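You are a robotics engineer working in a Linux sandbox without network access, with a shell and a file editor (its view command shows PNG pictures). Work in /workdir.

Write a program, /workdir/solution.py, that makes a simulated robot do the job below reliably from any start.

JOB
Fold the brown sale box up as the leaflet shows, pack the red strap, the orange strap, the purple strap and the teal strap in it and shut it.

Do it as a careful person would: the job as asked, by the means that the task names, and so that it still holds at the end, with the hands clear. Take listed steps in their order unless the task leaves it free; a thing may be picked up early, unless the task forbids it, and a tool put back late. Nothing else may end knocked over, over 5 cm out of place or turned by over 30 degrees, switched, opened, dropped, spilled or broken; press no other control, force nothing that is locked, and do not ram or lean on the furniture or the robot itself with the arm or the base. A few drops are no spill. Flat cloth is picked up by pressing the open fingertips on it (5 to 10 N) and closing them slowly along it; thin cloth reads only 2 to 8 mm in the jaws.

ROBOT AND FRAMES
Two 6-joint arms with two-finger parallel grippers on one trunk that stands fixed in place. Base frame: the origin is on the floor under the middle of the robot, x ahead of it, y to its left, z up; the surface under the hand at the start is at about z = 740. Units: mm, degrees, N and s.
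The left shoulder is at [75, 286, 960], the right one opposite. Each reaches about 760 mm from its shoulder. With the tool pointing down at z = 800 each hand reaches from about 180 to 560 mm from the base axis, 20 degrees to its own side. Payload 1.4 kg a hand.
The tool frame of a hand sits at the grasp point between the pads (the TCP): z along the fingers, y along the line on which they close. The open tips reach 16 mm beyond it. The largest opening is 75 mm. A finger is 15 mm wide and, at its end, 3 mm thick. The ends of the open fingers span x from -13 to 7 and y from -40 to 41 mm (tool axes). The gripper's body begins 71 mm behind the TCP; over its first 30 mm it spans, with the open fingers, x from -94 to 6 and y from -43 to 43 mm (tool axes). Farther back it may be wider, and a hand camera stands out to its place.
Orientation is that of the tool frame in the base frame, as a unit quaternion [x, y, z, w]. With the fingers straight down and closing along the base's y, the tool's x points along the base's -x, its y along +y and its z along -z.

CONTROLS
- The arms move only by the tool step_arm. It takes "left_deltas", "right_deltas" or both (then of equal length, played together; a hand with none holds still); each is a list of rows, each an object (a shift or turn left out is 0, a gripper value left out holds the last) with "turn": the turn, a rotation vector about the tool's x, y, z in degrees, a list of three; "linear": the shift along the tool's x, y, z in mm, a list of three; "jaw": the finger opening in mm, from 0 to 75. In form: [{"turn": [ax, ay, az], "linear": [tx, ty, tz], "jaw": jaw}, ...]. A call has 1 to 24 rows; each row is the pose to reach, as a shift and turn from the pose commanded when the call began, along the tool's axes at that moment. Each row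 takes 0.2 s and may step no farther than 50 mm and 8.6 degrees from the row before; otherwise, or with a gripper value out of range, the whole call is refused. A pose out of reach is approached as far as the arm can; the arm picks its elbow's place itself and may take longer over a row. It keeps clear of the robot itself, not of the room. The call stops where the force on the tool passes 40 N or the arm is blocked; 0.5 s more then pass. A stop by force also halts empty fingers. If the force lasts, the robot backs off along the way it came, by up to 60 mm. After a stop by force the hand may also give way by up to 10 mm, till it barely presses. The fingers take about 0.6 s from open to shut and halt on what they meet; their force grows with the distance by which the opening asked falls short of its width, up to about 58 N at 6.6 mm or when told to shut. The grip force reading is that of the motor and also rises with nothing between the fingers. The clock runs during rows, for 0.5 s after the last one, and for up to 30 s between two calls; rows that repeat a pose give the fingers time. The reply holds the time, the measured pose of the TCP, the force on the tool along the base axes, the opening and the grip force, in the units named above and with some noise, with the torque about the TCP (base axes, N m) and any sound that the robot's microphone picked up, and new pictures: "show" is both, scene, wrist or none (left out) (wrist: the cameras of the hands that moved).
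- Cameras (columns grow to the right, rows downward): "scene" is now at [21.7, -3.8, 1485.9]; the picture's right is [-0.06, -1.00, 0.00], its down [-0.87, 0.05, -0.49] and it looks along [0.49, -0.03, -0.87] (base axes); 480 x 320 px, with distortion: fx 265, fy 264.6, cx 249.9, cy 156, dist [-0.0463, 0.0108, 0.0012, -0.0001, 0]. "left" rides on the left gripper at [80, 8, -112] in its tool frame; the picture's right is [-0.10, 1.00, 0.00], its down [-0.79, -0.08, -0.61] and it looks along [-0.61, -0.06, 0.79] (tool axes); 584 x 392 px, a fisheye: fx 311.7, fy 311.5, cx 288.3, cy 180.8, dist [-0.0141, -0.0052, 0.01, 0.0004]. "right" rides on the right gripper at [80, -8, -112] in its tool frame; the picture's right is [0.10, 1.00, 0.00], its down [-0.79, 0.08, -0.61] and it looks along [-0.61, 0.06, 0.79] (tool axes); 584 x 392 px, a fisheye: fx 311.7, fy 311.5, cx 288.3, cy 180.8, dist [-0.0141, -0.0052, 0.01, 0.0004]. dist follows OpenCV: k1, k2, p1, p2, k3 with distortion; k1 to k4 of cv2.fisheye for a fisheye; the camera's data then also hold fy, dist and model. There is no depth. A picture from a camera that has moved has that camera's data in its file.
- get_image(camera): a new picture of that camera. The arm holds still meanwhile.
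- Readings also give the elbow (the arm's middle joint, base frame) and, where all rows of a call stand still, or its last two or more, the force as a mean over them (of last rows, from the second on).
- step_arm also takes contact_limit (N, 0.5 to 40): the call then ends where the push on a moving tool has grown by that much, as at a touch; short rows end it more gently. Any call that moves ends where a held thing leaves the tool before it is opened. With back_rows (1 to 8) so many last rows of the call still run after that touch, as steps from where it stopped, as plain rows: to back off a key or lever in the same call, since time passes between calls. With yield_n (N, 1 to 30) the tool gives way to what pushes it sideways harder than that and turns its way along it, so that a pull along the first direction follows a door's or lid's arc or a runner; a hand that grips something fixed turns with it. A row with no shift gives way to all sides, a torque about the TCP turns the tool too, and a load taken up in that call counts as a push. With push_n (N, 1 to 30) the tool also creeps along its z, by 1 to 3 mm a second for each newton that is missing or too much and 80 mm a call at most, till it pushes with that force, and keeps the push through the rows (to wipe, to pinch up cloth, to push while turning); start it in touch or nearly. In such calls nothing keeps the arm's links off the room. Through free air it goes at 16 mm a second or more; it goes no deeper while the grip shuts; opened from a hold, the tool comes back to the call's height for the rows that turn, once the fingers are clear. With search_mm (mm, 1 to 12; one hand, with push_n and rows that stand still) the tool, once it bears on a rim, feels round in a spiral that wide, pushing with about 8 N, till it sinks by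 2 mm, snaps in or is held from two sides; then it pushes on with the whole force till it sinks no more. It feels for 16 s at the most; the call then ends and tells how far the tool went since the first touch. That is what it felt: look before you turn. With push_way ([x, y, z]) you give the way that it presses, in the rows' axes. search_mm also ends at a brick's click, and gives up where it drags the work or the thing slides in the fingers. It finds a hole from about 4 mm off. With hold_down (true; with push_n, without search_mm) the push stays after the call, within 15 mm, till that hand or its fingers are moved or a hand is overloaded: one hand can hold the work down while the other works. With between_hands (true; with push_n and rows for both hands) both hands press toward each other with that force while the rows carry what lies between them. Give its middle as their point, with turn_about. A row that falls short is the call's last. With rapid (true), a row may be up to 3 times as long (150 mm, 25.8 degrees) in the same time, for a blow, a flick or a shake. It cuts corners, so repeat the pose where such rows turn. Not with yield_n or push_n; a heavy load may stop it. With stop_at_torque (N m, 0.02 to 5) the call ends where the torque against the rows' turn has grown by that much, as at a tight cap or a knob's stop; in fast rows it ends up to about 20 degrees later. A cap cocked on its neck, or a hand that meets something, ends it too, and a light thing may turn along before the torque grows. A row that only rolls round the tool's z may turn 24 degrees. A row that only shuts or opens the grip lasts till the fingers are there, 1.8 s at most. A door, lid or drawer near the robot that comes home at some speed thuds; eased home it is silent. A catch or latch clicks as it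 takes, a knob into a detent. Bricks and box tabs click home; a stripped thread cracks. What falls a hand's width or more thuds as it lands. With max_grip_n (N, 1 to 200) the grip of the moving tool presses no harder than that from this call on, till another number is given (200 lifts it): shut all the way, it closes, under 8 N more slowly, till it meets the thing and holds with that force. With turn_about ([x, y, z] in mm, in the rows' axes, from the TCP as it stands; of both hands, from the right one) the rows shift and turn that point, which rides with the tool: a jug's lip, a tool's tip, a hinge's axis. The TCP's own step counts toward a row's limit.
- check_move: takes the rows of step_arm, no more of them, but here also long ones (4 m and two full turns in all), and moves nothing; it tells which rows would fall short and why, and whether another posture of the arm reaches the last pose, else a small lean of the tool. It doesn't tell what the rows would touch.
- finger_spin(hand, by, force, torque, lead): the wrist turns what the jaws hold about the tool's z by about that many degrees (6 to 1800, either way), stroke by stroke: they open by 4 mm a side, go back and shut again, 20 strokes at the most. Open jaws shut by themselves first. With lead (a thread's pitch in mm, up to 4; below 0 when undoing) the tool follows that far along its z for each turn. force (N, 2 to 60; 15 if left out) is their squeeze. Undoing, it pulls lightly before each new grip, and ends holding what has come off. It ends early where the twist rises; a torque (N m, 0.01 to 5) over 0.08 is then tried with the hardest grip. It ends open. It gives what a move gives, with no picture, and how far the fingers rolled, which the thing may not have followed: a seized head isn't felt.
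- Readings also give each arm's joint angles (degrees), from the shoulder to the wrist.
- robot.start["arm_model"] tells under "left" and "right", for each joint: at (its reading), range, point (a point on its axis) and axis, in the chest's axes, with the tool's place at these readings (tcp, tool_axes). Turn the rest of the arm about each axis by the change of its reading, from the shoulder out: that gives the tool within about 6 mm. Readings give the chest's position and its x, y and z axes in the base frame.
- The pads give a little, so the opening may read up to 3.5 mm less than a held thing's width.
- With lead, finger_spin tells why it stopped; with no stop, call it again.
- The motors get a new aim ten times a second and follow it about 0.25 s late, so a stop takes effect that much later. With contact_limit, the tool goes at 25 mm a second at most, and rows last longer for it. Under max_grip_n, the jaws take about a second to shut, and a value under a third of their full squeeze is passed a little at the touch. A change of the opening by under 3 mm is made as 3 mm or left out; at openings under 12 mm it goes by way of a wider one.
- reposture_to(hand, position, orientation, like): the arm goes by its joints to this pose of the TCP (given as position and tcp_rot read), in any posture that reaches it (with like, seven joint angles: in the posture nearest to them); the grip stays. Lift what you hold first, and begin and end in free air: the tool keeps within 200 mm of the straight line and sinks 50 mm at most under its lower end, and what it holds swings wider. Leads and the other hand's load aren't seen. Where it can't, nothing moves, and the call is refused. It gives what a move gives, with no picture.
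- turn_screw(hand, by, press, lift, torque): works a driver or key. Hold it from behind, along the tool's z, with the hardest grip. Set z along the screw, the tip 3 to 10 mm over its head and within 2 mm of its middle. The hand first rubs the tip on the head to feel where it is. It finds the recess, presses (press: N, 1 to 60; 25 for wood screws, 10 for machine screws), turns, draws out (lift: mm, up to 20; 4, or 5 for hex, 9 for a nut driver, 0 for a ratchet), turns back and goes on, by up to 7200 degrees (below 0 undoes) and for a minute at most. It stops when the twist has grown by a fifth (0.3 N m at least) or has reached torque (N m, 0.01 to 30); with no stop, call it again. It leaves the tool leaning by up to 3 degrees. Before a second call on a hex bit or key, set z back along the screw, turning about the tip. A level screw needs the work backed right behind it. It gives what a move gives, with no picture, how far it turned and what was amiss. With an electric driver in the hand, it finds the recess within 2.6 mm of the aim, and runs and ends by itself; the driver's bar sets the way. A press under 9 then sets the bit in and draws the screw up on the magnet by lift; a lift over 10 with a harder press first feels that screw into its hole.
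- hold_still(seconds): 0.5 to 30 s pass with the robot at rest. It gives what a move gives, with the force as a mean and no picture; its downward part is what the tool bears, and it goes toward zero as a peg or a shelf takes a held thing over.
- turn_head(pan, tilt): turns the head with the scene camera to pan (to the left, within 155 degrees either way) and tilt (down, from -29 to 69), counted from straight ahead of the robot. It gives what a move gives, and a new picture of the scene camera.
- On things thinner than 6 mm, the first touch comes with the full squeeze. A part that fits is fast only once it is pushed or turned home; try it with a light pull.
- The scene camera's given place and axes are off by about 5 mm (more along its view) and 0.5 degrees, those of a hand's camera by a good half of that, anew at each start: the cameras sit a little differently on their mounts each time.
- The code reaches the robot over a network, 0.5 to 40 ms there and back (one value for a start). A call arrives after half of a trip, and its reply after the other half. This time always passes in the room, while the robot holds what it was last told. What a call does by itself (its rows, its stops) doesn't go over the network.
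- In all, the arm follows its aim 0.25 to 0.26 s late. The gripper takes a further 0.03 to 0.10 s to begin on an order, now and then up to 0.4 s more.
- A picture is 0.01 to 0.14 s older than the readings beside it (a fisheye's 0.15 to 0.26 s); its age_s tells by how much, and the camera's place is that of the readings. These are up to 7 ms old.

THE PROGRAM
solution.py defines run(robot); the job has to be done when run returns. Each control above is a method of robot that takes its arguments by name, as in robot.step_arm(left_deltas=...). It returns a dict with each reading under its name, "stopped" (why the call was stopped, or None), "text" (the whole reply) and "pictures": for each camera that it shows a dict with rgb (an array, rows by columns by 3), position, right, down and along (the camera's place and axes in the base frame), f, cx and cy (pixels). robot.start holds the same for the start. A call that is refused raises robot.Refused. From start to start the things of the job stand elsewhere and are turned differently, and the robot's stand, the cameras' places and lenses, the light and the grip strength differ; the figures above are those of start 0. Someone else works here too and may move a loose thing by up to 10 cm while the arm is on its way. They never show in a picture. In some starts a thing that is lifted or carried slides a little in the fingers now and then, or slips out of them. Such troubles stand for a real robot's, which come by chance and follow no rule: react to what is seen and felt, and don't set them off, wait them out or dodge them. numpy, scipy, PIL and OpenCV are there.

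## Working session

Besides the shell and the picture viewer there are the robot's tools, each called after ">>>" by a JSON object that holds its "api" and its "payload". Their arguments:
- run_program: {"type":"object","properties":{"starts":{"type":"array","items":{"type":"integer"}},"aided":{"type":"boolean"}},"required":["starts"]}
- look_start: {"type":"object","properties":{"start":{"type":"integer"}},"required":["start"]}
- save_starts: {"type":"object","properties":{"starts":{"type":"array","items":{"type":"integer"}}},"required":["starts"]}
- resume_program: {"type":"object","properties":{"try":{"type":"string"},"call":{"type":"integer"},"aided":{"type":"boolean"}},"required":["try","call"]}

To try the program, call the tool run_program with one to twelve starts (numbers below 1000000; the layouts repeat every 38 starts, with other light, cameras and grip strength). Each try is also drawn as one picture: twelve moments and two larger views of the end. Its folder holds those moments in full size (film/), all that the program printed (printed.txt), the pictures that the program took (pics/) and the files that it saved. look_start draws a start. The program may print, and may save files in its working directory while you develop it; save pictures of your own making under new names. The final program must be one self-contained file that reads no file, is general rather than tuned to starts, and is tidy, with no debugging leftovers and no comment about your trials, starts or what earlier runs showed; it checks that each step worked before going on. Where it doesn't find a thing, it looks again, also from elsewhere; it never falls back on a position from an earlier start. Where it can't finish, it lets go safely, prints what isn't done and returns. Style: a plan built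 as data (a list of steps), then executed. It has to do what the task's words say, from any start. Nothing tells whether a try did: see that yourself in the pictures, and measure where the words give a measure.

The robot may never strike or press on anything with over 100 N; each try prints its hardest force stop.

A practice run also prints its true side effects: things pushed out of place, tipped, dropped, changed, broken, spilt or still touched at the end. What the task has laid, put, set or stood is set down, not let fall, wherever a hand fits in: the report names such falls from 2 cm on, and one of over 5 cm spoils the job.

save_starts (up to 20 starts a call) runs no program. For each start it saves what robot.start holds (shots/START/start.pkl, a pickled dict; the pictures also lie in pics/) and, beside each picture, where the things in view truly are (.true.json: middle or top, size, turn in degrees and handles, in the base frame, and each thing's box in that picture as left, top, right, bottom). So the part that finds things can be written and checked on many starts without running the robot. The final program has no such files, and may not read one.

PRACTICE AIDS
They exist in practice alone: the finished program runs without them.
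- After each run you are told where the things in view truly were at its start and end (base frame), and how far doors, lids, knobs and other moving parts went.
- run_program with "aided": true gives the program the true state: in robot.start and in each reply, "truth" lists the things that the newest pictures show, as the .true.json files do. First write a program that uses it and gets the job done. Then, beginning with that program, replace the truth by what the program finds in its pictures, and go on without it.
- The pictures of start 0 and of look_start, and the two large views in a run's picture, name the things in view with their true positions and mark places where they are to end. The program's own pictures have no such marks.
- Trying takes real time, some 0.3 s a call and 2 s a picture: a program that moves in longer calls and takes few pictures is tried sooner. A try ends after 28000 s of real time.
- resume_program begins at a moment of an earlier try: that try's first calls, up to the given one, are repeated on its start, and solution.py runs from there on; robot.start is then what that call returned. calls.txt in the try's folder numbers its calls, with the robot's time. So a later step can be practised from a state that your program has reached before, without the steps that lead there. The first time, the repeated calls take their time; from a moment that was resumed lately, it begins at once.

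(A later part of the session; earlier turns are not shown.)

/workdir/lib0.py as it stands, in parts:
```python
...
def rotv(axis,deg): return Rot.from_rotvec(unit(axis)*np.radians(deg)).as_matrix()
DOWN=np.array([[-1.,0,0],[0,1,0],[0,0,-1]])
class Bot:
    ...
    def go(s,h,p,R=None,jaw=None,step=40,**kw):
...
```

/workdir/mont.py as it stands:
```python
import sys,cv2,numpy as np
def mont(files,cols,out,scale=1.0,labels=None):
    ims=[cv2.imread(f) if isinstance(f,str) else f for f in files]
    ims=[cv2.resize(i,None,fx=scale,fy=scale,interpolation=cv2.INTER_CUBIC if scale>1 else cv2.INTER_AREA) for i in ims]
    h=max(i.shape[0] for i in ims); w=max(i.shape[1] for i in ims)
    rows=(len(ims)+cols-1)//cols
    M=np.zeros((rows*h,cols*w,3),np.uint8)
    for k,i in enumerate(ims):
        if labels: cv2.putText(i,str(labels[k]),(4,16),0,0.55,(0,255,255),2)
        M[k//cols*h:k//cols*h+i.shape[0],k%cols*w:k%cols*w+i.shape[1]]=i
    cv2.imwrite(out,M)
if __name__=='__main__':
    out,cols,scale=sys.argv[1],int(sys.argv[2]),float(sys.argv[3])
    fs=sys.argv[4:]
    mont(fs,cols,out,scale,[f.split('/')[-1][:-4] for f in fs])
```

>>> {"api": "run_program", "payload": {"starts": [0], "aided": true}}

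```text
start 0: the program ran to its end; ended at 9 s after 8 calls; force stops 0; side effects: none; picture: runs/003_start0/film.png
truly, at the start (base frame, mm): brown sale box middle [386.0, -28.0, 741.0], turned 14.0 degrees; red strap middle [459.0, 346.0, 750.0], turned 171.0 degrees; brown sale box inside top [386.0, -26.0, 743.0], turned 14.0 degrees; orange strap middle [588.0, 158.0, 750.0], turned -93.0 degrees; purple strap middle [448.0, -421.0, 750.0], turned -174.0 degrees; teal strap middle [543.0, -419.0, 750.0], turned -169.0 degrees; brown sale box left front ear middle [311.0, -163.0, 741.0], turned to -0.0 degrees (shut 90.0, open 0.0); brown sale box inner wall middle [427.0, -189.0, 741.0], turned to 0.0 degrees (shut 90.0, open 0.0); brown sale box wall top middle [420.0, -162.0, 741.0], turned to -0.0 degrees (shut 90.0, open 0.0); brown sale box front wall middle [414.0, -135.0, 741.0], turned to -0.0 degrees (shut 90.0, open 0.0); brown sale box left back ear middle [256.0, 54.0, 741.0], turned to 0.0 degrees (shut 90.0, open 0.0); brown sale box back wall middle [359.0, 80.0, 741.0], turned to -0.0 degrees (shut 90.0, open 0.0); brown sale box left lid wing middle [239.0, 162.0, 741.0], turned to 0.0 degrees (shut 90.0, open 0.0); brown sale box left side middle [283.0, -54.0, 741.0], turned to 0.0 degrees (shut 90.0, open 0.0); brown sale box lid middle [333.0, 183.0, 741.0], turned to 0.0 degrees (shut 90.0, open 0.0); brown sale box right front ear middle [517.0, -110.0, 741.0], turned to -0.0 degrees (shut 90.0, open 0.0)
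truly, at the end (base frame, mm): brown sale box middle [386.0, -28.0, 741.0], turned 14.0 degrees; red strap middle [459.0, 346.0, 750.0], turned 171.0 degrees; brown sale box inside top [386.0, -26.0, 743.0], turned 14.0 degrees; orange strap middle [588.0, 158.0, 750.0], turned -93.0 degrees; purple strap middle [448.0, -421.0, 750.0], turned -174.0 degrees; teal strap middle [543.0, -419.0, 750.0], turned -169.0 degrees; brown sale box lid flap middle [308.0, 281.0, 741.0], turned to 0.0 degrees (shut 90.0, open 0.0); brown sale box lid middle [333.0, 183.0, 741.0], turned to 0.0 degrees (shut 90.0, open 0.0); brown sale box right lid wing middle [425.0, 210.0, 741.0], turned to 0.0 degrees (shut 90.0, open 0.0); brown sale box left lid wing middle [239.0, 162.0, 741.0], turned to 0.0 degrees (shut 90.0, open 0.0); brown sale box back wall middle [359.0, 80.0, 741.0], turned to -0.0 degrees (shut 90.0, open 0.0); brown sale box right back ear middle [462.0, 106.0, 741.0], turned to 0.0 degrees (shut 90.0, open 0.0); brown sale box left back ear middle [256.0, 54.0, 741.0], turned to 0.0 degrees (shut 90.0, open 0.0); blue cable middle [369.0, -605.0, 743.0]; brown sale box left front ear middle [311.0, -163.0, 741.0], turned to -0.0 degrees (shut 90.0, open 0.0); brown sale box inner wall middle [427.0, -189.0, 741.0], turned to 0.0 degrees (shut 90.0, open 0.0)
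truly, parts that move: brown sale box left front ear turns from 90 (shut) to 0 (open) degrees: -0 at the start, -0 to -0 on the way, -0 at the end; brown sale box inner wall turns from 90 (shut) to 0 (open) degrees: 0 at the start, 0 to 0 on the way, 0 at the end; brown sale box wall top turns from 90 (shut) to 0 (open) degrees: -0 at the start, -0 to -0 on the way, -0 at the end; brown sale box front wall turns from 90 (shut) to 0 (open) degrees: -0 at the start, -0 to -0 on the way, -0 at the end; brown sale box left back ear turns from 90 (shut) to 0 (open) degrees: 0 at the start, 0 to 0 on the way, 0 at the end; brown sale box back wall turns from 90 (shut) to 0 (open) degrees: -0 at the start, -0 to -0 on the way, -0 at the end; brown sale box left lid wing turns from 90 (shut) to 0 (open) degrees: 0 at the start, 0 to 0 on the way, 0 at the end; brown sale box left side turns from 90 (shut) to 0 (open) degrees: 0 at the start, 0 to 0 on the way, 0 at the end
e': [50.0, 50.0, 20.0], 'yaw': -93.0, 'tilt': 0, 'foot_top_z': [740.0, 760.0]}, {'name': 'purple strap', 'centre': [448.0, -421.0, 750.0], 'size': [50.0, 50.0, 20.0], 'yaw': -174.0, 'tilt': 0, 'foot_top_z': [740.0, 760.0]}, {'name': 'teal strap', 'centre': [543.0, -419.0, 750.0], 'size': [50.0, 50.0, 20.0], 'yaw': -169.0, 'tilt': 0, 'foot_top_z': [740.0, 760.0]}, {'name': 'brown sale box lid flap', 'centre': [308.0, 281.0, 741.0], 'handles': [[304.0, 294.0, 741.0]], 'moves': 'turns', 'axis': [0.97, 0.25, 0.0], 'pivot': [313.0, 262.0, 741.0], 'now': 0.0, 'shut_open': [90.0, 0.0]}, {'name': 'brown sale box lid', 'centre': [333.0, 183.0, 741.0], 'moves': 'turns', 'axis': [0.97, 0.25, 0.0], 'pivot': [353.0, 104.0, 741.0], 'now': 0.0, 'shut_open': [90.0, 0.0]}, {'name': 'brown sale box right lid wing', 'centre': [425.0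, 210.0, 741.0], 'handles': [[436.0, 224.0, 741.0]], 'moves': 'turns', 'axis': [0.25, -0.97, 0.0], 'pivot': [407.0, 202.0, 741.0], 'now': 0.0, 'shut_open': [90.0, 0.0]}, {'name': 'brown sale box left lid wing', 'centre': [239.0, 162.0, 741.0], 'handles': [[223.0, 170.0, 741.0]], 'moves': 'turns', 'axis': [-0.25, 0.97, 0.0], 'pivot': [258.0, 164.0, 741.0], 'now': 0.0, 'shut_open': [90.0, 0.0]}, {'name': 'brown sale box back wall', 'centre': [359.0, 80.0, 741.0], 'moves': 'turns', 'axis': [0.97, 0.25, 0.0], 'pivot': [365.0, 56.0, 741.0], 'now': -0.0, 'shut_open': [90.0, 0.0]}, {'name': 'brown sale box right back ear', 'centre': [462.0, 106.0, 741.0], 'handles': [[452.0, 125.0, 741.0]], 'moves': 'turns', 'axis': [0.97, 0.25, 0.0], 'pivot': [469.0, 79.0, 741.0], 'now': 0.0, 'shut_open': [90.0, 0.0]}, {'name': 'brown sale box left back ear', 'centre': [256.0, 54.0, 741.0], 'handles': [[261.0, 76.0, 741.0]], 'moves': 'turns', 'axis': [0.97, 0.25, 0.0], 'pivot': [262.0, 27.0, 741.0], 'now': 0.0, 'shut_open': [90.0, 0.0]}, {'name': 'blue cable', 'centre': [369.0, -605.0, 743.0], 'corners': [[312.0, -586.0, 742.0], [311.0, -620.0, 742.0], [447.0, -628.0, 747.0], [441.0, -582.0, 747.0]], 'top_z': 747.0}, {'name': 'brown sale box left front ear', 'centre': [311.0, -163.0, 741.0], 'handles': [[326.0, -182.0, 741.0]], 'moves': 'turns', 'axis': [-0.97, -0.25, 0.0], 'pivot': [303.0, -134.0, 741.0], 'now': -0.0, 'shut_open': [90.0, 0.0]}, {'name': 'brown sale box inner wall', 'centre': [427.0, -189.0, 741.0], 'handles': [[431.0, -205.0, 741.0]], 'moves': 'turns', 'axis': [-0.97, -0.25, 0.0], 'pivot': [421.0, -166.0, 741.0], 'now': 0.0, 'shut_open': [90.0, 0.0]}]
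```

```bash
cd /workdir; ls -R runs/003_start0 | head -50; cut -c1-400 runs/003_start0/printed.txt; cat runs/003_start0/calls.txt | cut -c1-300; python3 mont.py v/a.png 2 1.6 runs/003_start0/pics/*_right.png
```

```text
runs/003_start0:
calls.txt
film
film.png
pics
printed.txt
solution.py

runs/003_start0/film:
00_0s.png
01_0s.png
02_6s.png
03_6s.png
04_6s.png
05_6s.png
06_9s.png
07_9s.png
08_9s.png
09_9s.png
10_9s.png
11_9s.png

runs/003_start0/pics:
000_left.json
000_left.png
000_right.json
000_right.png
000_scene.json
000_scene.png
002_right.json
002_right.png
003_right.json
003_right.png
004_right.json
004_right.png
005_right.json
005_right.png
009_scene.json
009_scene.png
dict_keys(['stopped', 'text', 'time_s', 'left_position', 'left_tcp_rot', 'left_force', 'left_torque', 'left_grip_width', 'left_grasp_force', 'left_joint angles', 'left_elbow', 'right_position', 'right_tcp_rot', 'right_force', 'right_torque', 'right_grip_width', 'right_grasp_force', 'right_joint angles', 'right_elbow', 'chest position', 'chest axes', 'head pan, tilt', 'truth', 'pictures', 'arm_mode
['Refused', '__class__', '__copy__', '__deepcopy__', '__delattr__', '__dict__', '__dir__', '__doc__', '__eq__', '__firstlineno__', '__format__', '__ge__', '__getattr__', '__getattribute__', '__getstate__', '__gt__', '__hash__', '__init__', '__init_subclass__', '__le__', '__lt__', '__module__', '__ne__', '__new__', '__reduce__', '__reduce_ex__', '__repr__', '__setattr__', '__sizeof__', '__static_at
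time_s: 1.5
left_position: [325.6, 251.6, 996.8]
left_tcp_rot: [-0.002, 1.0, 0.006, 0.001]
left_force: [-3.1, 0.5, -2.0]
left_torque: [0.05, 0.02, 0.07]
left_grip_width: 75.0
left_grasp_force: 0.0
left_joint angles: [9.2, 9.1, 0.0, 90.9, 80.0, 90.7, 9.4]
left_elbow: [121.1, 290.1, 1221.1]
right_position: [328.1, -219.6, 952.0]
right_tcp_rot: [0.0, 1.0, 0.008, 0.004]
right_force: [0.0, 0.2, 0.2]
right_torque: [0.0, 0.0, -0.04]
right_grip_width: 75.0
right_grasp_force: 0.0
right_joint angles: [14.0, 10.6, 0.0, 99.3, 69.4, 89.2, 14.0]
right_elbow: [125.9, -283.1, 1219.9]
left joints allow a turn about the tool's z of: [130.0, -110.0]
chest position: [0.2, 0.2, 960.1]
chest axes: [[1.0, 0.0, 0.0], [0.0, 1.0, 0.0], [0.0, 0.0, 1.0]]
head pan, tilt: [-3.2, 60.5]
dict_keys(['stopped', 'text', 'time_s', 'left_position', 'left_tcp_rot', 'left_force', 'left_torque', 'left_grip_width', 'left_grasp_force', 'left_joint angles', 'left_elbow', 'right_position', 'right_tcp_rot', 'right_force', 'right_torque', 'right_grip_width', 'right_grasp_force', 'right_joint angles', 'right_elbow', "left joints allow a turn about the tool's z of", 'chest position', 'chest axes'
time_s: 3.1
left_position: [325.6, 251.7, 997.0]
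left_tcp_rot: [-0.002, 1.0, 0.006, 0.001]
left_force: [-0.7, 0.3, -1.6]
left_torque: [0.05, -0.03, 0.0]
left_grip_width: 75.0
left_grasp_force: 0.0
left_joint angles: [9.2, 9.1, 0.0, 90.9, 80.0, 90.7, 9.4]
left_elbow: [121.1, 290.1, 1221.1]
right_position: [446.1, -100.5, 1001.2]
right_tcp_rot: [-0.002, 0.977, 0.003, 0.213]
right_force: [-5.2, -3.7, -3.6]
right_torque: [0.04, -0.02, 0.07]
right_grip_width: 75.0
right_grasp_force: 0.0
right_joint angles: [29.1, 25.0, 0.0, 69.7, 63.3, 101.3, 26.5]
right_elbow: [175.0, -236.0, 1198.9]
right joints allow a turn about the tool's z of: [90.0, -150.0]
chest position: [0.2, 0.2, 960.1]
chest axes: [[1.0, 0.0, 0.0], [0.0, 1.0, 0.0], [0.0, 0.0, 1.0]]
head pan, tilt: [-3.2, 60.5]
time_s: 4.2
left_position: [325.7, 251.8, 997.0]
left_tcp_rot: [-0.002, 1.0, 0.006, 0.001]
left_force: [-1.0, 0.4, -1.2]
left_torque: [0.04, 0.01, 0.07]
left_grip_width: 75.0
left_grasp_force: 0.1
left_joint angles: [9.2, 9.1, 0.0, 90.9, 80.0, 90.7, 9.4]
left_elbow: [121.1, 290.1, 1221.1]
right_position: [532.8, -71.3, 937.9]
right_tcp_rot: [0.004, 0.984, 0.004, 0.177]
right_force: [-6.5, -3.1, -1.3]
right_torque: [0.03, -0.08, -0.07]
right_grip_width: 75.0
right_grasp_force: 0.1
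right_joint angles: [26.5, 60.6, 0.0, 22.3, 78.4, 98.6, 25.4]
right_elbow: [284.1, -189.1, 1090.0]
right hand out of reach, approached as far as the arm can: row 3 (row 3: joint 4 at its end (1 is at the shoulder); short by 6.0 mm and 0.0 degrees)
right joints allow a turn about the tool's z of: [0.0, 0.0]
chest position: [0.2, 0.2, 960.1]
chest axes: [[1.0, 0.0, 0.0], [0.0, 1.0, 0.0], [0.0, 0.0, 1.0]]
head pan, tilt: [-3.2, 60.5]
{'stopped': None, 'text': "right hand would fall short: row 2 (row 2: the arm can't take that pose from this posture; short by 557.0 mm and 0.0 degrees; no clear posture reaches the last pose from here)", 'right hand would fall short': "row 2 (row 2: the arm can't take that pose from this posture; short by 557.0 mm and 0.0 degrees; no clear posture reaches the last pose from here)", 'truth': [{'na
time_s: 9.5
left_position: [325.9, 251.6, 997.3]
left_tcp_rot: [-0.002, 1.0, 0.006, 0.002]
left_force: [-1.2, -0.6, -2.1]
left_torque: [0.06, 0.0, 0.04]
left_grip_width: 75.0
left_grasp_force: 0.0
left_joint angles: [9.2, 9.1, 0.0, 90.8, 80.0, 90.7, 9.4]
left_elbow: [121.1, 290.1, 1221.1]
right_position: [262.8, -400.9, 1011.7]
right_tcp_rot: [-0.001, 1.0, -0.006, 0.027]
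right_force: [0.9, 0.5, -1.3]
right_torque: [-0.08, -0.01, -0.03]
right_grip_width: 75.0
right_grasp_force: 0.1
right_joint angles: [-22.6, -3.7, 0.0, 100.5, 80.1, 89.5, -22.6]
right_elbow: [62.9, -301.0, 1223.0]
chest position: [0.2, 0.2, 960.1]
chest axes: [[1.0, 0.0, 0.0], [0.0, 1.0, 0.0], [0.0, 0.0, 1.0]]
head pan, tilt: [0.0, 55.0]
[{'name': 'brown sale box', 'centre': [386.0, -28.0, 741.0], 'size': [163.0, 173.0, 3.0], 'yaw': 14.0, 'tilt': 0, 'foot_top_z': [740.0, 743.0]}, {'name': 'red strap', 'centre': [459.0, 346.0, 750.0], 'size': [50.0, 50.0, 20.0], 'yaw': 171.0, 'tilt': 0, 'foot_top_z': [740.0, 760.0]}, {'name': 'brown sale box inside', 'top': [386.0, -26.0, 743.0], 'size': [136.0, 136.0], 'yaw': 14.0}, {'name': 'oran
1 1.5 s step_arm
2 3.1 s step_arm
3 4.2 s step_arm
4 4.9 s step_arm
5 6.1 s step_arm
6 6.1 s check_move
7 8.4 s step_arm
8 9.5 s turn_head
```

View /workdir/v/a.png

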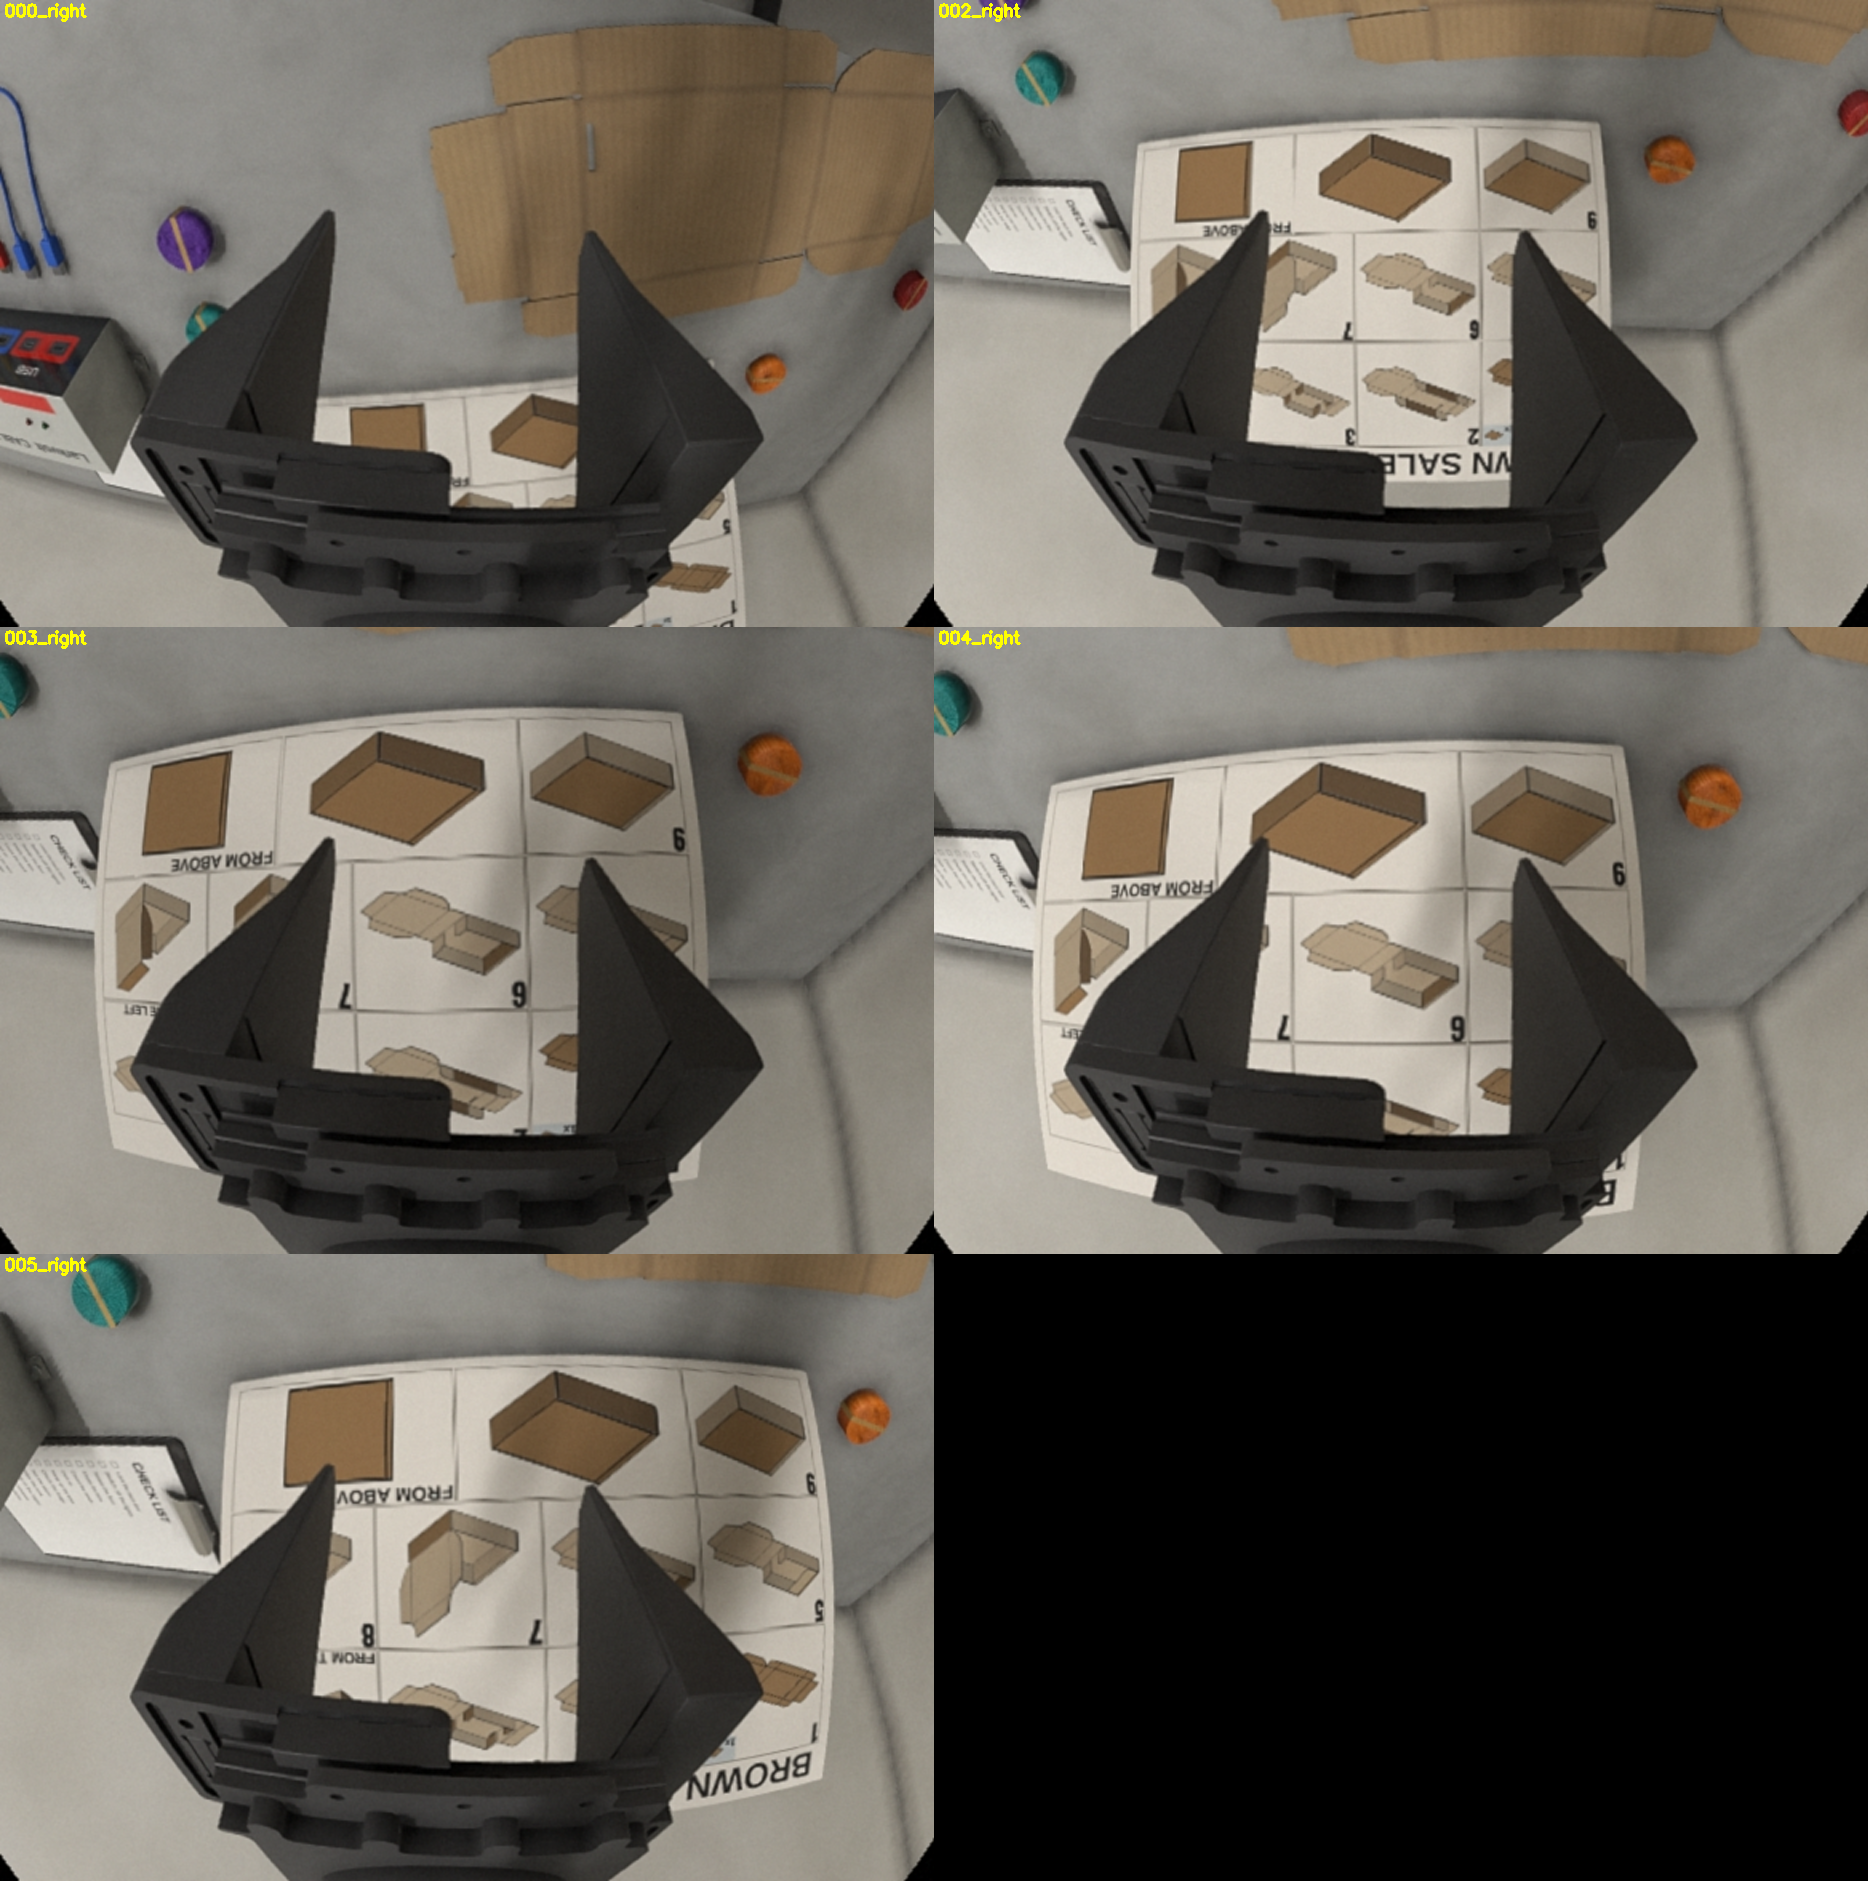

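```bash
cd /workdir; cat lib0.py > solution.py; cat >> solution.py <<'E'
def run(robot):
    b=Bot(robot)
    r=b.go('left',[330,300,1000])
    for p,t in [([520,-100,1050],-60),([600,-100,1010],-70),([600,-10,1010],-70),([590,-10,930],-60),([600,-100,930],-60)]:
        R=rotv([0,1,0],t)@DOWN
        r=b.go('right',p,R,show='wrist')
        print(r['right_position'],r['stopped'],[l for l in r['text'].split('\n') if 'reach' in l])
    b.go('right',[400,-300,1050],rotv([0,1,0],-60)@DOWN)
    b.go('right',[300,-400,1000],DOWN)
    r=robot.turn_head(pan=0,tilt=55)
E
```

```text
(no output)
```

>>> {"api": "run_program", "payload": {"starts": [0]}}

```text
start 0: the program ran to its end; ended at 14 s after 9 calls; force stops 0; side effects: none; picture: runs/004_start0/film.png
truly, at the start (base frame, mm): brown sale box middle [386.0, -28.0, 741.0], turned 14.0 degrees; red strap middle [459.0, 346.0, 750.0], turned 171.0 degrees; brown sale box inside top [386.0, -26.0, 743.0], turned 14.0 degrees; orange strap middle [588.0, 158.0, 750.0], turned -93.0 degrees; purple strap middle [448.0, -421.0, 750.0], turned -174.0 degrees; teal strap middle [543.0, -419.0, 750.0], turned -169.0 degrees; brown sale box left front ear middle [311.0, -163.0, 741.0], turned to -0.0 degrees (shut 90.0, open 0.0); brown sale box inner wall middle [427.0, -189.0, 741.0], turned to 0.0 degrees (shut 90.0, open 0.0); brown sale box wall top middle [420.0, -162.0, 741.0], turned to -0.0 degrees (shut 90.0, open 0.0); brown sale box front wall middle [414.0, -135.0, 741.0], turned to -0.0 degrees (shut 90.0, open 0.0); brown sale box left back ear middle [256.0, 54.0, 741.0], turned to 0.0 degrees (shut 90.0, open 0.0); brown sale box back wall middle [359.0, 80.0, 741.0],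 turned to -0.0 degrees (shut 90.0, open 0.0); brown sale box left lid wing middle [239.0, 162.0, 741.0], turned to 0.0 degrees (shut 90.0, open 0.0); brown sale box left side middle [283.0, -54.0, 741.0], turned to 0.0 degrees (shut 90.0, open 0.0); brown sale box lid middle [333.0, 183.0, 741.0], turned to 0.0 degrees (shut 90.0, open 0.0); brown sale box right front ear middle [517.0, -110.0, 741.0], turned to -0.0 degrees (shut 90.0, open 0.0)
truly, at the end (base frame, mm): brown sale box middle [386.0, -28.0, 741.0], turned 14.0 degrees; red strap middle [459.0, 346.0, 750.0], turned 171.0 degrees; brown sale box inside top [386.0, -26.0, 743.0], turned 14.0 degrees; orange strap middle [588.0, 158.0, 750.0], turned -93.0 degrees; purple strap middle [448.0, -421.0, 750.0], turned -174.0 degrees; teal strap middle [543.0, -419.0, 750.0], turned -169.0 degrees; brown sale box lid flap middle [308.0, 281.0, 741.0], turned to 0.0 degrees (shut 90.0, open 0.0); brown sale box lid middle [333.0, 183.0, 741.0], turned to 0.0 degrees (shut 90.0, open 0.0); brown sale box right lid wing middle [425.0, 210.0, 741.0], turned to 0.0 degrees (shut 90.0, open 0.0); brown sale box left lid wing middle [239.0, 162.0, 741.0], turned to 0.0 degrees (shut 90.0, open 0.0); blue cable middle [369.0, -605.0, 743.0]; brown sale box back wall middle [359.0, 80.0, 741.0], turned to -0.0 degrees (shut 90.0, open 0.0); brown sale box left front ear middle [311.0, -163.0, 741.0], turned to -0.0 degrees (shut 90.0, open 0.0); brown sale box inner wall middle [427.0, -189.0, 741.0], turned to 0.0 degrees (shut 90.0, open 0.0); brown sale box right back ear middle [462.0, 106.0, 741.0], turned to 0.0 degrees (shut 90.0, open 0.0); blue plug middle [464.0, -582.0, 747.0], turned -90.0 degrees
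truly, parts that move: brown sale box left front ear turns from 90 (shut) to 0 (open) degrees: -0 at the start, -0 to -0 on the way, -0 at the end; brown sale box inner wall turns from 90 (shut) to 0 (open) degrees: 0 at the start, 0 to 0 on the way, 0 at the end; brown sale box wall top turns from 90 (shut) to 0 (open) degrees: -0 at the start, -0 to -0 on the way, -0 at the end; brown sale box front wall turns from 90 (shut) to 0 (open) degrees: -0 at the start, -0 to -0 on the way, -0 at the end; brown sale box left back ear turns from 90 (shut) to 0 (open) degrees: 0 at the start, 0 to 0 on the way, 0 at the end; brown sale box back wall turns from 90 (shut) to 0 (open) degrees: -0 at the start, -0 to -0 on the way, -0 at the end; brown sale box left lid wing turns from 90 (shut) to 0 (open) degrees: 0 at the start, 0 to 0 on the way, 0 at the end; brown sale box left side turns from 90 (shut) to 0 (open) degrees: 0 at the start, 0 to 0 on the way, 0 at the end
[517.3, -102.3, 1051.3] None []
[595.3, -100.8, 1011.4] None []
[598.9, -12.1, 1015.7] None []
[591.3, -9.8, 941.9] None []
[600.5, -99.4, 926.4] None []
```

```bash
cd /workdir; ls runs/004_start0/pics/*.png; python3 - <<'E'
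from mont import *
import glob
fs=sorted(glob.glob('runs/004_start0/pics/00[1-9]_right.png'))
ims=[cv2.rotate(cv2.imread(f),cv2.ROTATE_180)[130:] for f in fs]
mont(ims[1:5],2,'v/a.png',1.6)
E
```

```text
runs/004_start0/pics/000_left.png
runs/004_start0/pics/000_right.png
runs/004_start0/pics/000_scene.png
runs/004_start0/pics/002_right.png
runs/004_start0/pics/003_right.png
runs/004_start0/pics/005_right.png
runs/004_start0/pics/006_right.png
runs/004_start0/pics/007_right.png
runs/004_start0/pics/011_scene.png
```

View /workdir/v/a.png

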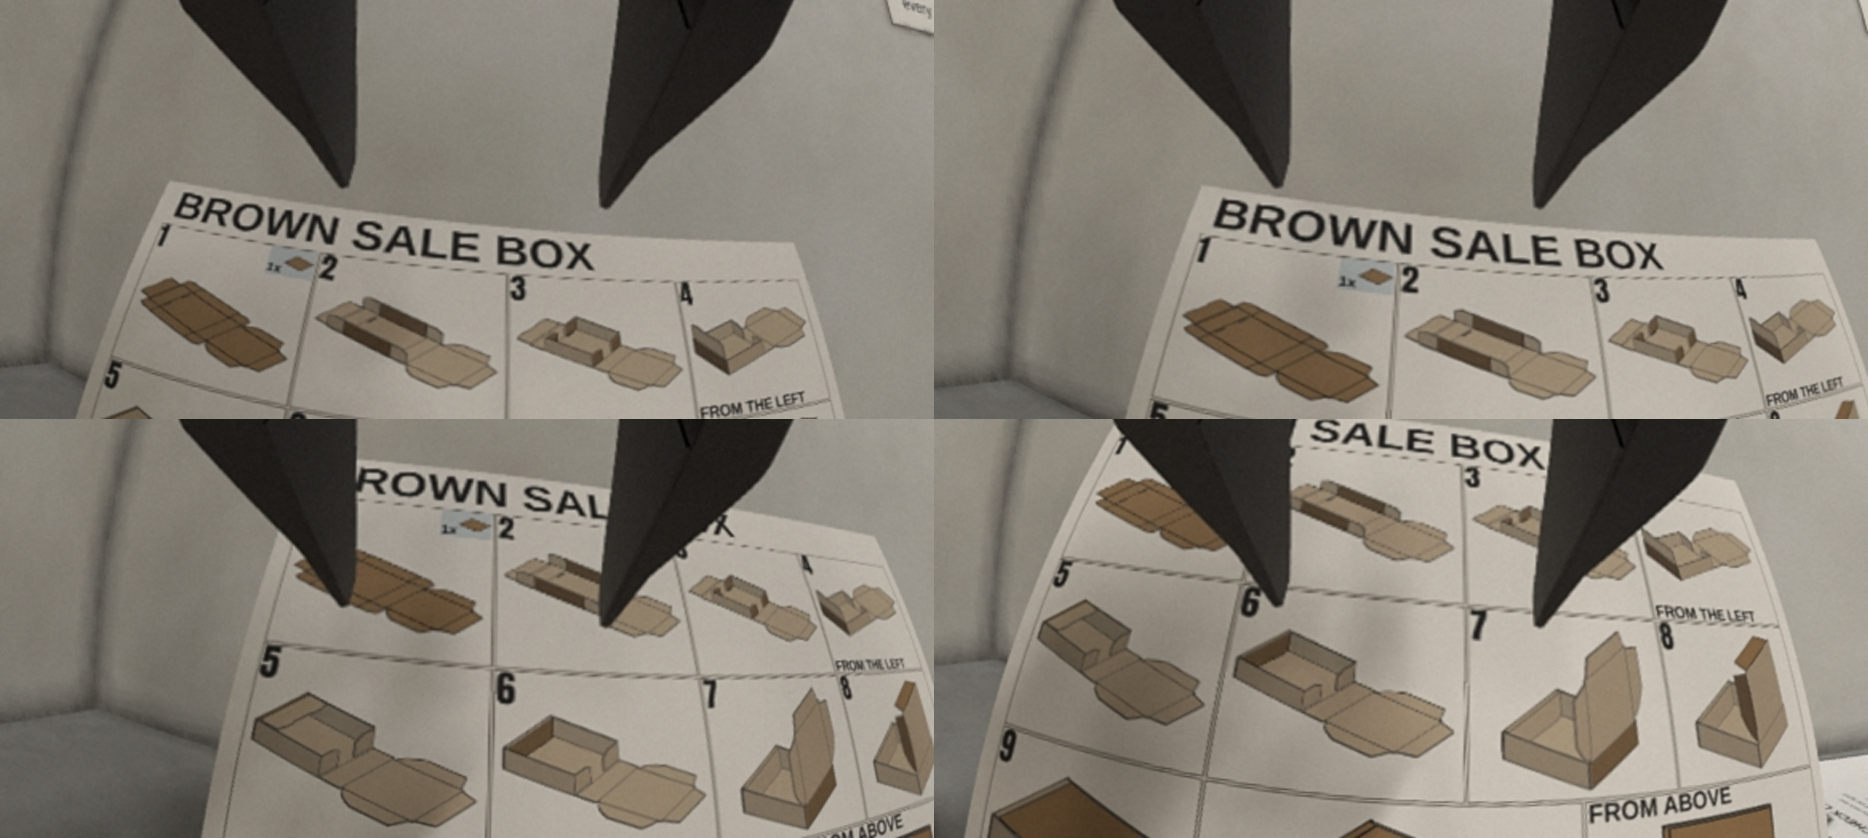

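```bash
cd /workdir; cat > geo.py <<'E'
import json,numpy as np,collections
np.set_printoptions(precision=2,suppress=True)
acc=collections.defaultdict(lambda:collections.defaultdict(list))
for s in range(38):
    T={}
    for c in ['scene','left','right']:
        for t in json.load(open(f'/workdir/shots/{s}/pics/000_{c}.true.json'))['things']: T[t['name']]=t
    b=T['brown sale box']; a=np.radians(b['yaw']); R=np.array([[np.cos(a),-np.sin(a),0],[np.sin(a),np.cos(a),0],[0,0,1]])
    o=np.array(b['centre']); o[2]=740
    for n,t in T.items():
        if 'pivot' in t:
            acc[n]['pivot'].append(R.T@(np.array(t['pivot'])-o)); acc[n]['centre'].append(R.T@(np.array(t['centre'])-o)); acc[n]['axis'].append(R.T@np.array(t['axis']))
            if 'handles' in t: acc[n]['handle'].append(R.T@(np.array(t['handles'][0])-o))
for n,d in acc.items(): print(n[15:].ljust(16),len(d['pivot']),{k:np.round(np.mean(v,0),1).tolist() for k,v in d.items()},np.std(d['pivot'],0))
E
python3 geo.py
cat > cam.py <<'E'
import numpy as np,cv2,json
def project(c,P):
    P=np.asarray(P,float); d=P-np.array(c['position'])
    x,y,z=d@np.array(c['right']),d@np.array(c['down']),d@np.array(c['along'])
    k=c['dist']
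    if c['model']=='fisheye':
        r=np.hypot(x,y)+1e-9; th=np.arctan2(r,z); t2=th*th
        s=th*(1+t2*(k[0]+t2*(k[1]+t2*(k[2]+t2*k[3]))))/r
        u,v=x*s,y*s
    else:
        a,b=x/z,y/z; r2=a*a+b*b; g=1+r2*(k[0]+r2*(k[1]+r2*k[4]))
        u=a*g+2*k[2]*a*b+k[3]*(r2+2*a*a); v=b*g+k[2]*(r2+2*b*b)+2*k[3]*a*b
    return np.stack([c['cx']+c['f']*u,c['cy']+c['fy']*v],-1)
def load(f):
    c=json.load(open(f[:-4]+'.json')); c['rgb']=cv2.imread(f)[:,:,::-1].copy(); return c
def rect(c,o,yaw,xr,yr,z=743,s=2):
    a=np.radians(yaw); X,Y=np.meshgrid(np.arange(xr[0],xr[1],1/s),np.arange(yr[0],yr[1],1/s),indexing='ij')
    P=np.stack([o[0]+X*np.cos(a)-Y*np.sin(a),o[1]+X*np.sin(a)+Y*np.cos(a),0*X+z],-1)
    uv=project(c,P).astype(np.float32)
    return cv2.remap(c['rgb'],uv[...,0],uv[...,1],cv2.INTER_CUBIC)
E
cat lib0.py > solution.py; cat >> solution.py <<'E'
def run(robot):
    b=Bot(robot)
    b.go('left',[300,380,1000])
    R=rotv([0,1,0],-12)@DOWN
    for p in [[400,-130,880],[400,0,880],[360,130,880],[380,0,1020],[400,-120,800]]:
        r=b.go('right',p,R,show='wrist')
    r=b.go('right',[400,-200,900],R,jaw=0,show='both')
    b.go('right',[300,-400,1000],DOWN)
    r=robot.turn_head(pan=0,tilt=62)
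E
```

```text
left front ear   34 {'pivot': [-106.7, -83.1, 1.0], 'centre': [-106.0, -112.4, 1.0], 'axis': [-1.0, -0.0, 0.0], 'handle': [-96.0, -135.1, 1.0]} [0.6  0.63 0.  ]
inner wall       25 {'pivot': [-0.1, -142.3, 1.0], 'centre': [0.0, -166.6, 1.0], 'axis': [-1.0, 0.0, 0.0], 'handle': [-0.0, -182.6, 1.0]} [0.89 0.38 0.  ]
wall top         28 {'pivot': [-0.1, -135.6, 1.0], 'centre': [-0.2, -139.0, 1.0], 'axis': [-1.0, 0.0, 0.0]} [0.93 0.39 0.  ]
front wall       33 {'pivot': [-0.1, -86.7, 1.0], 'centre': [-0.1, -111.2, 1.0], 'axis': [-1.0, -0.0, 0.0]} [0.69 0.47 0.  ]
left back ear    35 {'pivot': [-106.8, 83.3, 1.0], 'centre': [-105.9, 110.8, 1.0], 'axis': [1.0, 0.0, 0.0], 'handle': [-96.1, 131.8, 1.0]} [0.55 0.81 0.  ]
back wall        37 {'pivot': [-0.0, 86.6, 1.0], 'centre': [0.0, 111.3, 1.0], 'axis': [1.0, -0.0, 0.0]} [0.5 0.4 0. ]
left lid wing    34 {'pivot': [-77.0, 217.4, 1.0], 'centre': [-96.0, 220.5, 1.0], 'axis': [0.0, 1.0, 0.0], 'handle': [-109.9, 231.8, 1.0]} [1.07 0.56 0.  ]
left side        34 {'pivot': [-81.5, 0.1, 1.0], 'centre': [-106.2, 0.0, 1.0], 'axis': [0.0, 1.0, 0.0]} [0.43 0.57 0.  ]
lid              36 {'pivot': [-0.1, 135.6, 1.0], 'centre': [-0.1, 217.3, 1.0], 'axis': [1.0, 0.0, 0.0]} [0.78 0.36 0.  ]
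right front ear  14 {'pivot': [106.6, -83.1, 1.0], 'centre': [105.9, -112.5, 1.1], 'axis': [-1.0, 0.0, 0.0], 'handle': [101.5, -135.3, 1.1]} [0.55 0.48 0.  ]
lid flap         22 {'pivot': [0.3, 298.6, 1.0], 'centre': [0.2, 318.7, 1.0], 'axis': [1.0, -0.0, 0.0], 'handle': [0.3, 331.6, 1.0]} [1.62 0.36 0.  ]
right back ear   13 {'pivot': [106.8, 83.0, 1.0], 'centre': [106.1, 110.7, 1.0], 'axis': [1.0, -0.0, 0.0], 'handle': [101.7, 131.6, 1.0]} [0.51 0.67 0.  ]
right lid wing   13 {'pivot': [77.4, 217.2, 1.0], 'centre': [96.4, 220.5, 1.0], 'axis': [-0.0, -1.0, 0.0], 'handle': [110.3, 231.6, 1.0]} [1.22 0.65 0.  ]
right side       4 {'pivot': [81.5, -0.3, 1.0], 'centre': [106.3, -0.4, 1.0], 'axis': [-0.0, -1.0, 0.0]} [0.51 0.3  0.  ]
```

>>> {"api": "run_program", "payload": {"starts": [4]}}

```text
start 4: the program ran to its end; ended at 13 s after 9 calls; force stops 0; side effects: none; picture: runs/005_start4/film.png
truly, at the start (base frame, mm): brown sale box middle [377.0, -51.0, 741.0], turned -4.0 degrees; red strap middle [252.0, 300.0, 750.0], turned 112.0 degrees; brown sale box inside top [377.0, -49.0, 743.0], turned -4.0 degrees; orange strap middle [444.0, 344.0, 750.0], turned 3.0 degrees; purple strap middle [552.0, -445.0, 750.0], turned -88.0 degrees; teal strap middle [548.0, -303.0, 750.0], turned -80.0 degrees; brown sale box wall top middle [368.0, -190.0, 741.0], turned to -0.0 degrees (shut 90.0, open 0.0); brown sale box inner wall middle [366.0, -217.0, 741.0], turned to 0.0 degrees (shut 90.0, open 0.0); brown sale box front wall middle [370.0, -162.0, 741.0], turned to -0.0 degrees (shut 90.0, open 0.0); brown sale box left lid wing middle [296.0, 175.0, 741.0], turned to 0.0 degrees (shut 90.0, open 0.0); brown sale box left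 back ear middle [279.0, 66.0, 741.0], turned to 0.0 degrees (shut 90.0, open 0.0); brown sale box left front ear middle [264.0, -156.0, 741.0], turned to -0.0 degrees (shut 90.0, open 0.0); brown sale box lid middle [391.0, 166.0, 741.0], turned to 0.0 degrees (shut 90.0, open 0.0); brown sale box back wall middle [384.0, 60.0, 741.0], turned to -0.0 degrees (shut 90.0, open 0.0); brown sale box right front ear middle [475.0, -170.0, 741.0], turned to -0.0 degrees (shut 90.0, open 0.0); brown sale box left side middle [271.0, -44.0, 741.0], turned to 0.0 degrees (shut 90.0, open 0.0)
truly, at the end (base frame, mm): brown sale box middle [377.0, -51.0, 741.0], turned -4.0 degrees; red strap middle [252.0, 300.0, 750.0], turned 112.0 degrees; brown sale box inside top [377.0, -49.0, 743.0], turned -4.0 degrees; orange strap middle [444.0, 344.0, 750.0], turned 3.0 degrees; purple strap middle [552.0, -445.0, 750.0], turned -88.0 degrees; teal strap middle [548.0, -303.0, 750.0], turned -80.0 degrees; brown sale box lid flap middle [398.0, 267.0, 741.0], turned to 0.0 degrees (shut 90.0, open 0.0); brown sale box inner wall middle [366.0, -217.0, 741.0], turned to 0.0 degrees (shut 90.0, open 0.0); brown sale box wall top middle [368.0, -190.0, 741.0], turned to -0.0 degrees (shut 90.0, open 0.0); brown sale box left lid wing middle [296.0, 175.0, 741.0], turned to 0.0 degrees (shut 90.0, open 0.0); blue cable middle [319.0, -655.0, 743.0]; blue plug middle [414.0, -632.0, 747.0], turned -90.0 degrees; brown sale box left front ear middle [264.0, -156.0, 741.0], turned to -0.0 degrees (shut 90.0, open 0.0); brown sale box front wall middle [370.0, -162.0, 741.0], turned to -0.0 degrees (shut 90.0, open 0.0); brown sale box lid middle [391.0, 166.0, 741.0], turned to 0.0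 degrees (shut 90.0, open 0.0); blue plug middle [420.0, -678.0, 747.0], turned -90.0 degrees
truly, parts that move: brown sale box wall top turns from 90 (shut) to 0 (open) degrees: -0 at the start, -0 to -0 on the way, -0 at the end; brown sale box inner wall turns from 90 (shut) to 0 (open) degrees: 0 at the start, 0 to 0 on the way, 0 at the end; brown sale box front wall turns from 90 (shut) to 0 (open) degrees: -0 at the start, -0 to -0 on the way, -0 at the end; brown sale box left lid wing turns from 90 (shut) to 0 (open) degrees: 0 at the start, 0 to 0 on the way, 0 at the end; brown sale box left back ear turns from 90 (shut) to 0 (open) degrees: 0 at the start, 0 to 0 on the way, 0 at the end; brown sale box left front ear turns from 90 (shut) to 0 (open) degrees: -0 at the start, -0 to -0 on the way, -0 at the end; brown sale box lid turns from 90 (shut) to 0 (open) degrees: 0 at the start, 0 to 0 on the way, 0 at the end; brown sale box back wall turns from 90 (shut) to 0 (open) degrees: -0 at the start, -0 to -0 on the way, -0 at the end
```

```bash
cd /workdir; ls runs/005_start4/pics/*.png | tr '\n' ' '; python3 - <<'E'
from mont import *
from cam import *
import glob
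fs=sorted(glob.glob('runs/005_start4/pics/*_right.png'))
ims=[]
for f in fs[1:5]:
    im=rect(load(f),(377,-51),-4,(-150,150),(-220,360),s=1.5)[:,:,::-1].copy()
    for y in range(-200,360,50): cv2.line(im,(int((y+220)*1.5),0),(int((y+220)*1.5),8),(0,255,0),1); cv2.putText(im,str(y),(int((y+220)*1.5)-12,20),0,0.35,(0,255,0))
    for x in range(-150,150,50): cv2.line(im,(0,int((x+150)*1.5)),(8,int((x+150)*1.5)),(0,255,0),1)
    ims.append(im)
mont(ims,2,'v/a.png',1)
E
```

```text
runs/005_start4/pics/000_left.png runs/005_start4/pics/000_right.png runs/005_start4/pics/000_scene.png runs/005_start4/pics/002_right.png runs/005_start4/pics/003_right.png runs/005_start4/pics/004_right.png runs/005_start4/pics/006_right.png runs/005_start4/pics/007_right.png runs/005_start4/pics/008_right.png runs/005_start4/pics/008_scene.png runs/005_start4/pics/010_scene.png 
```

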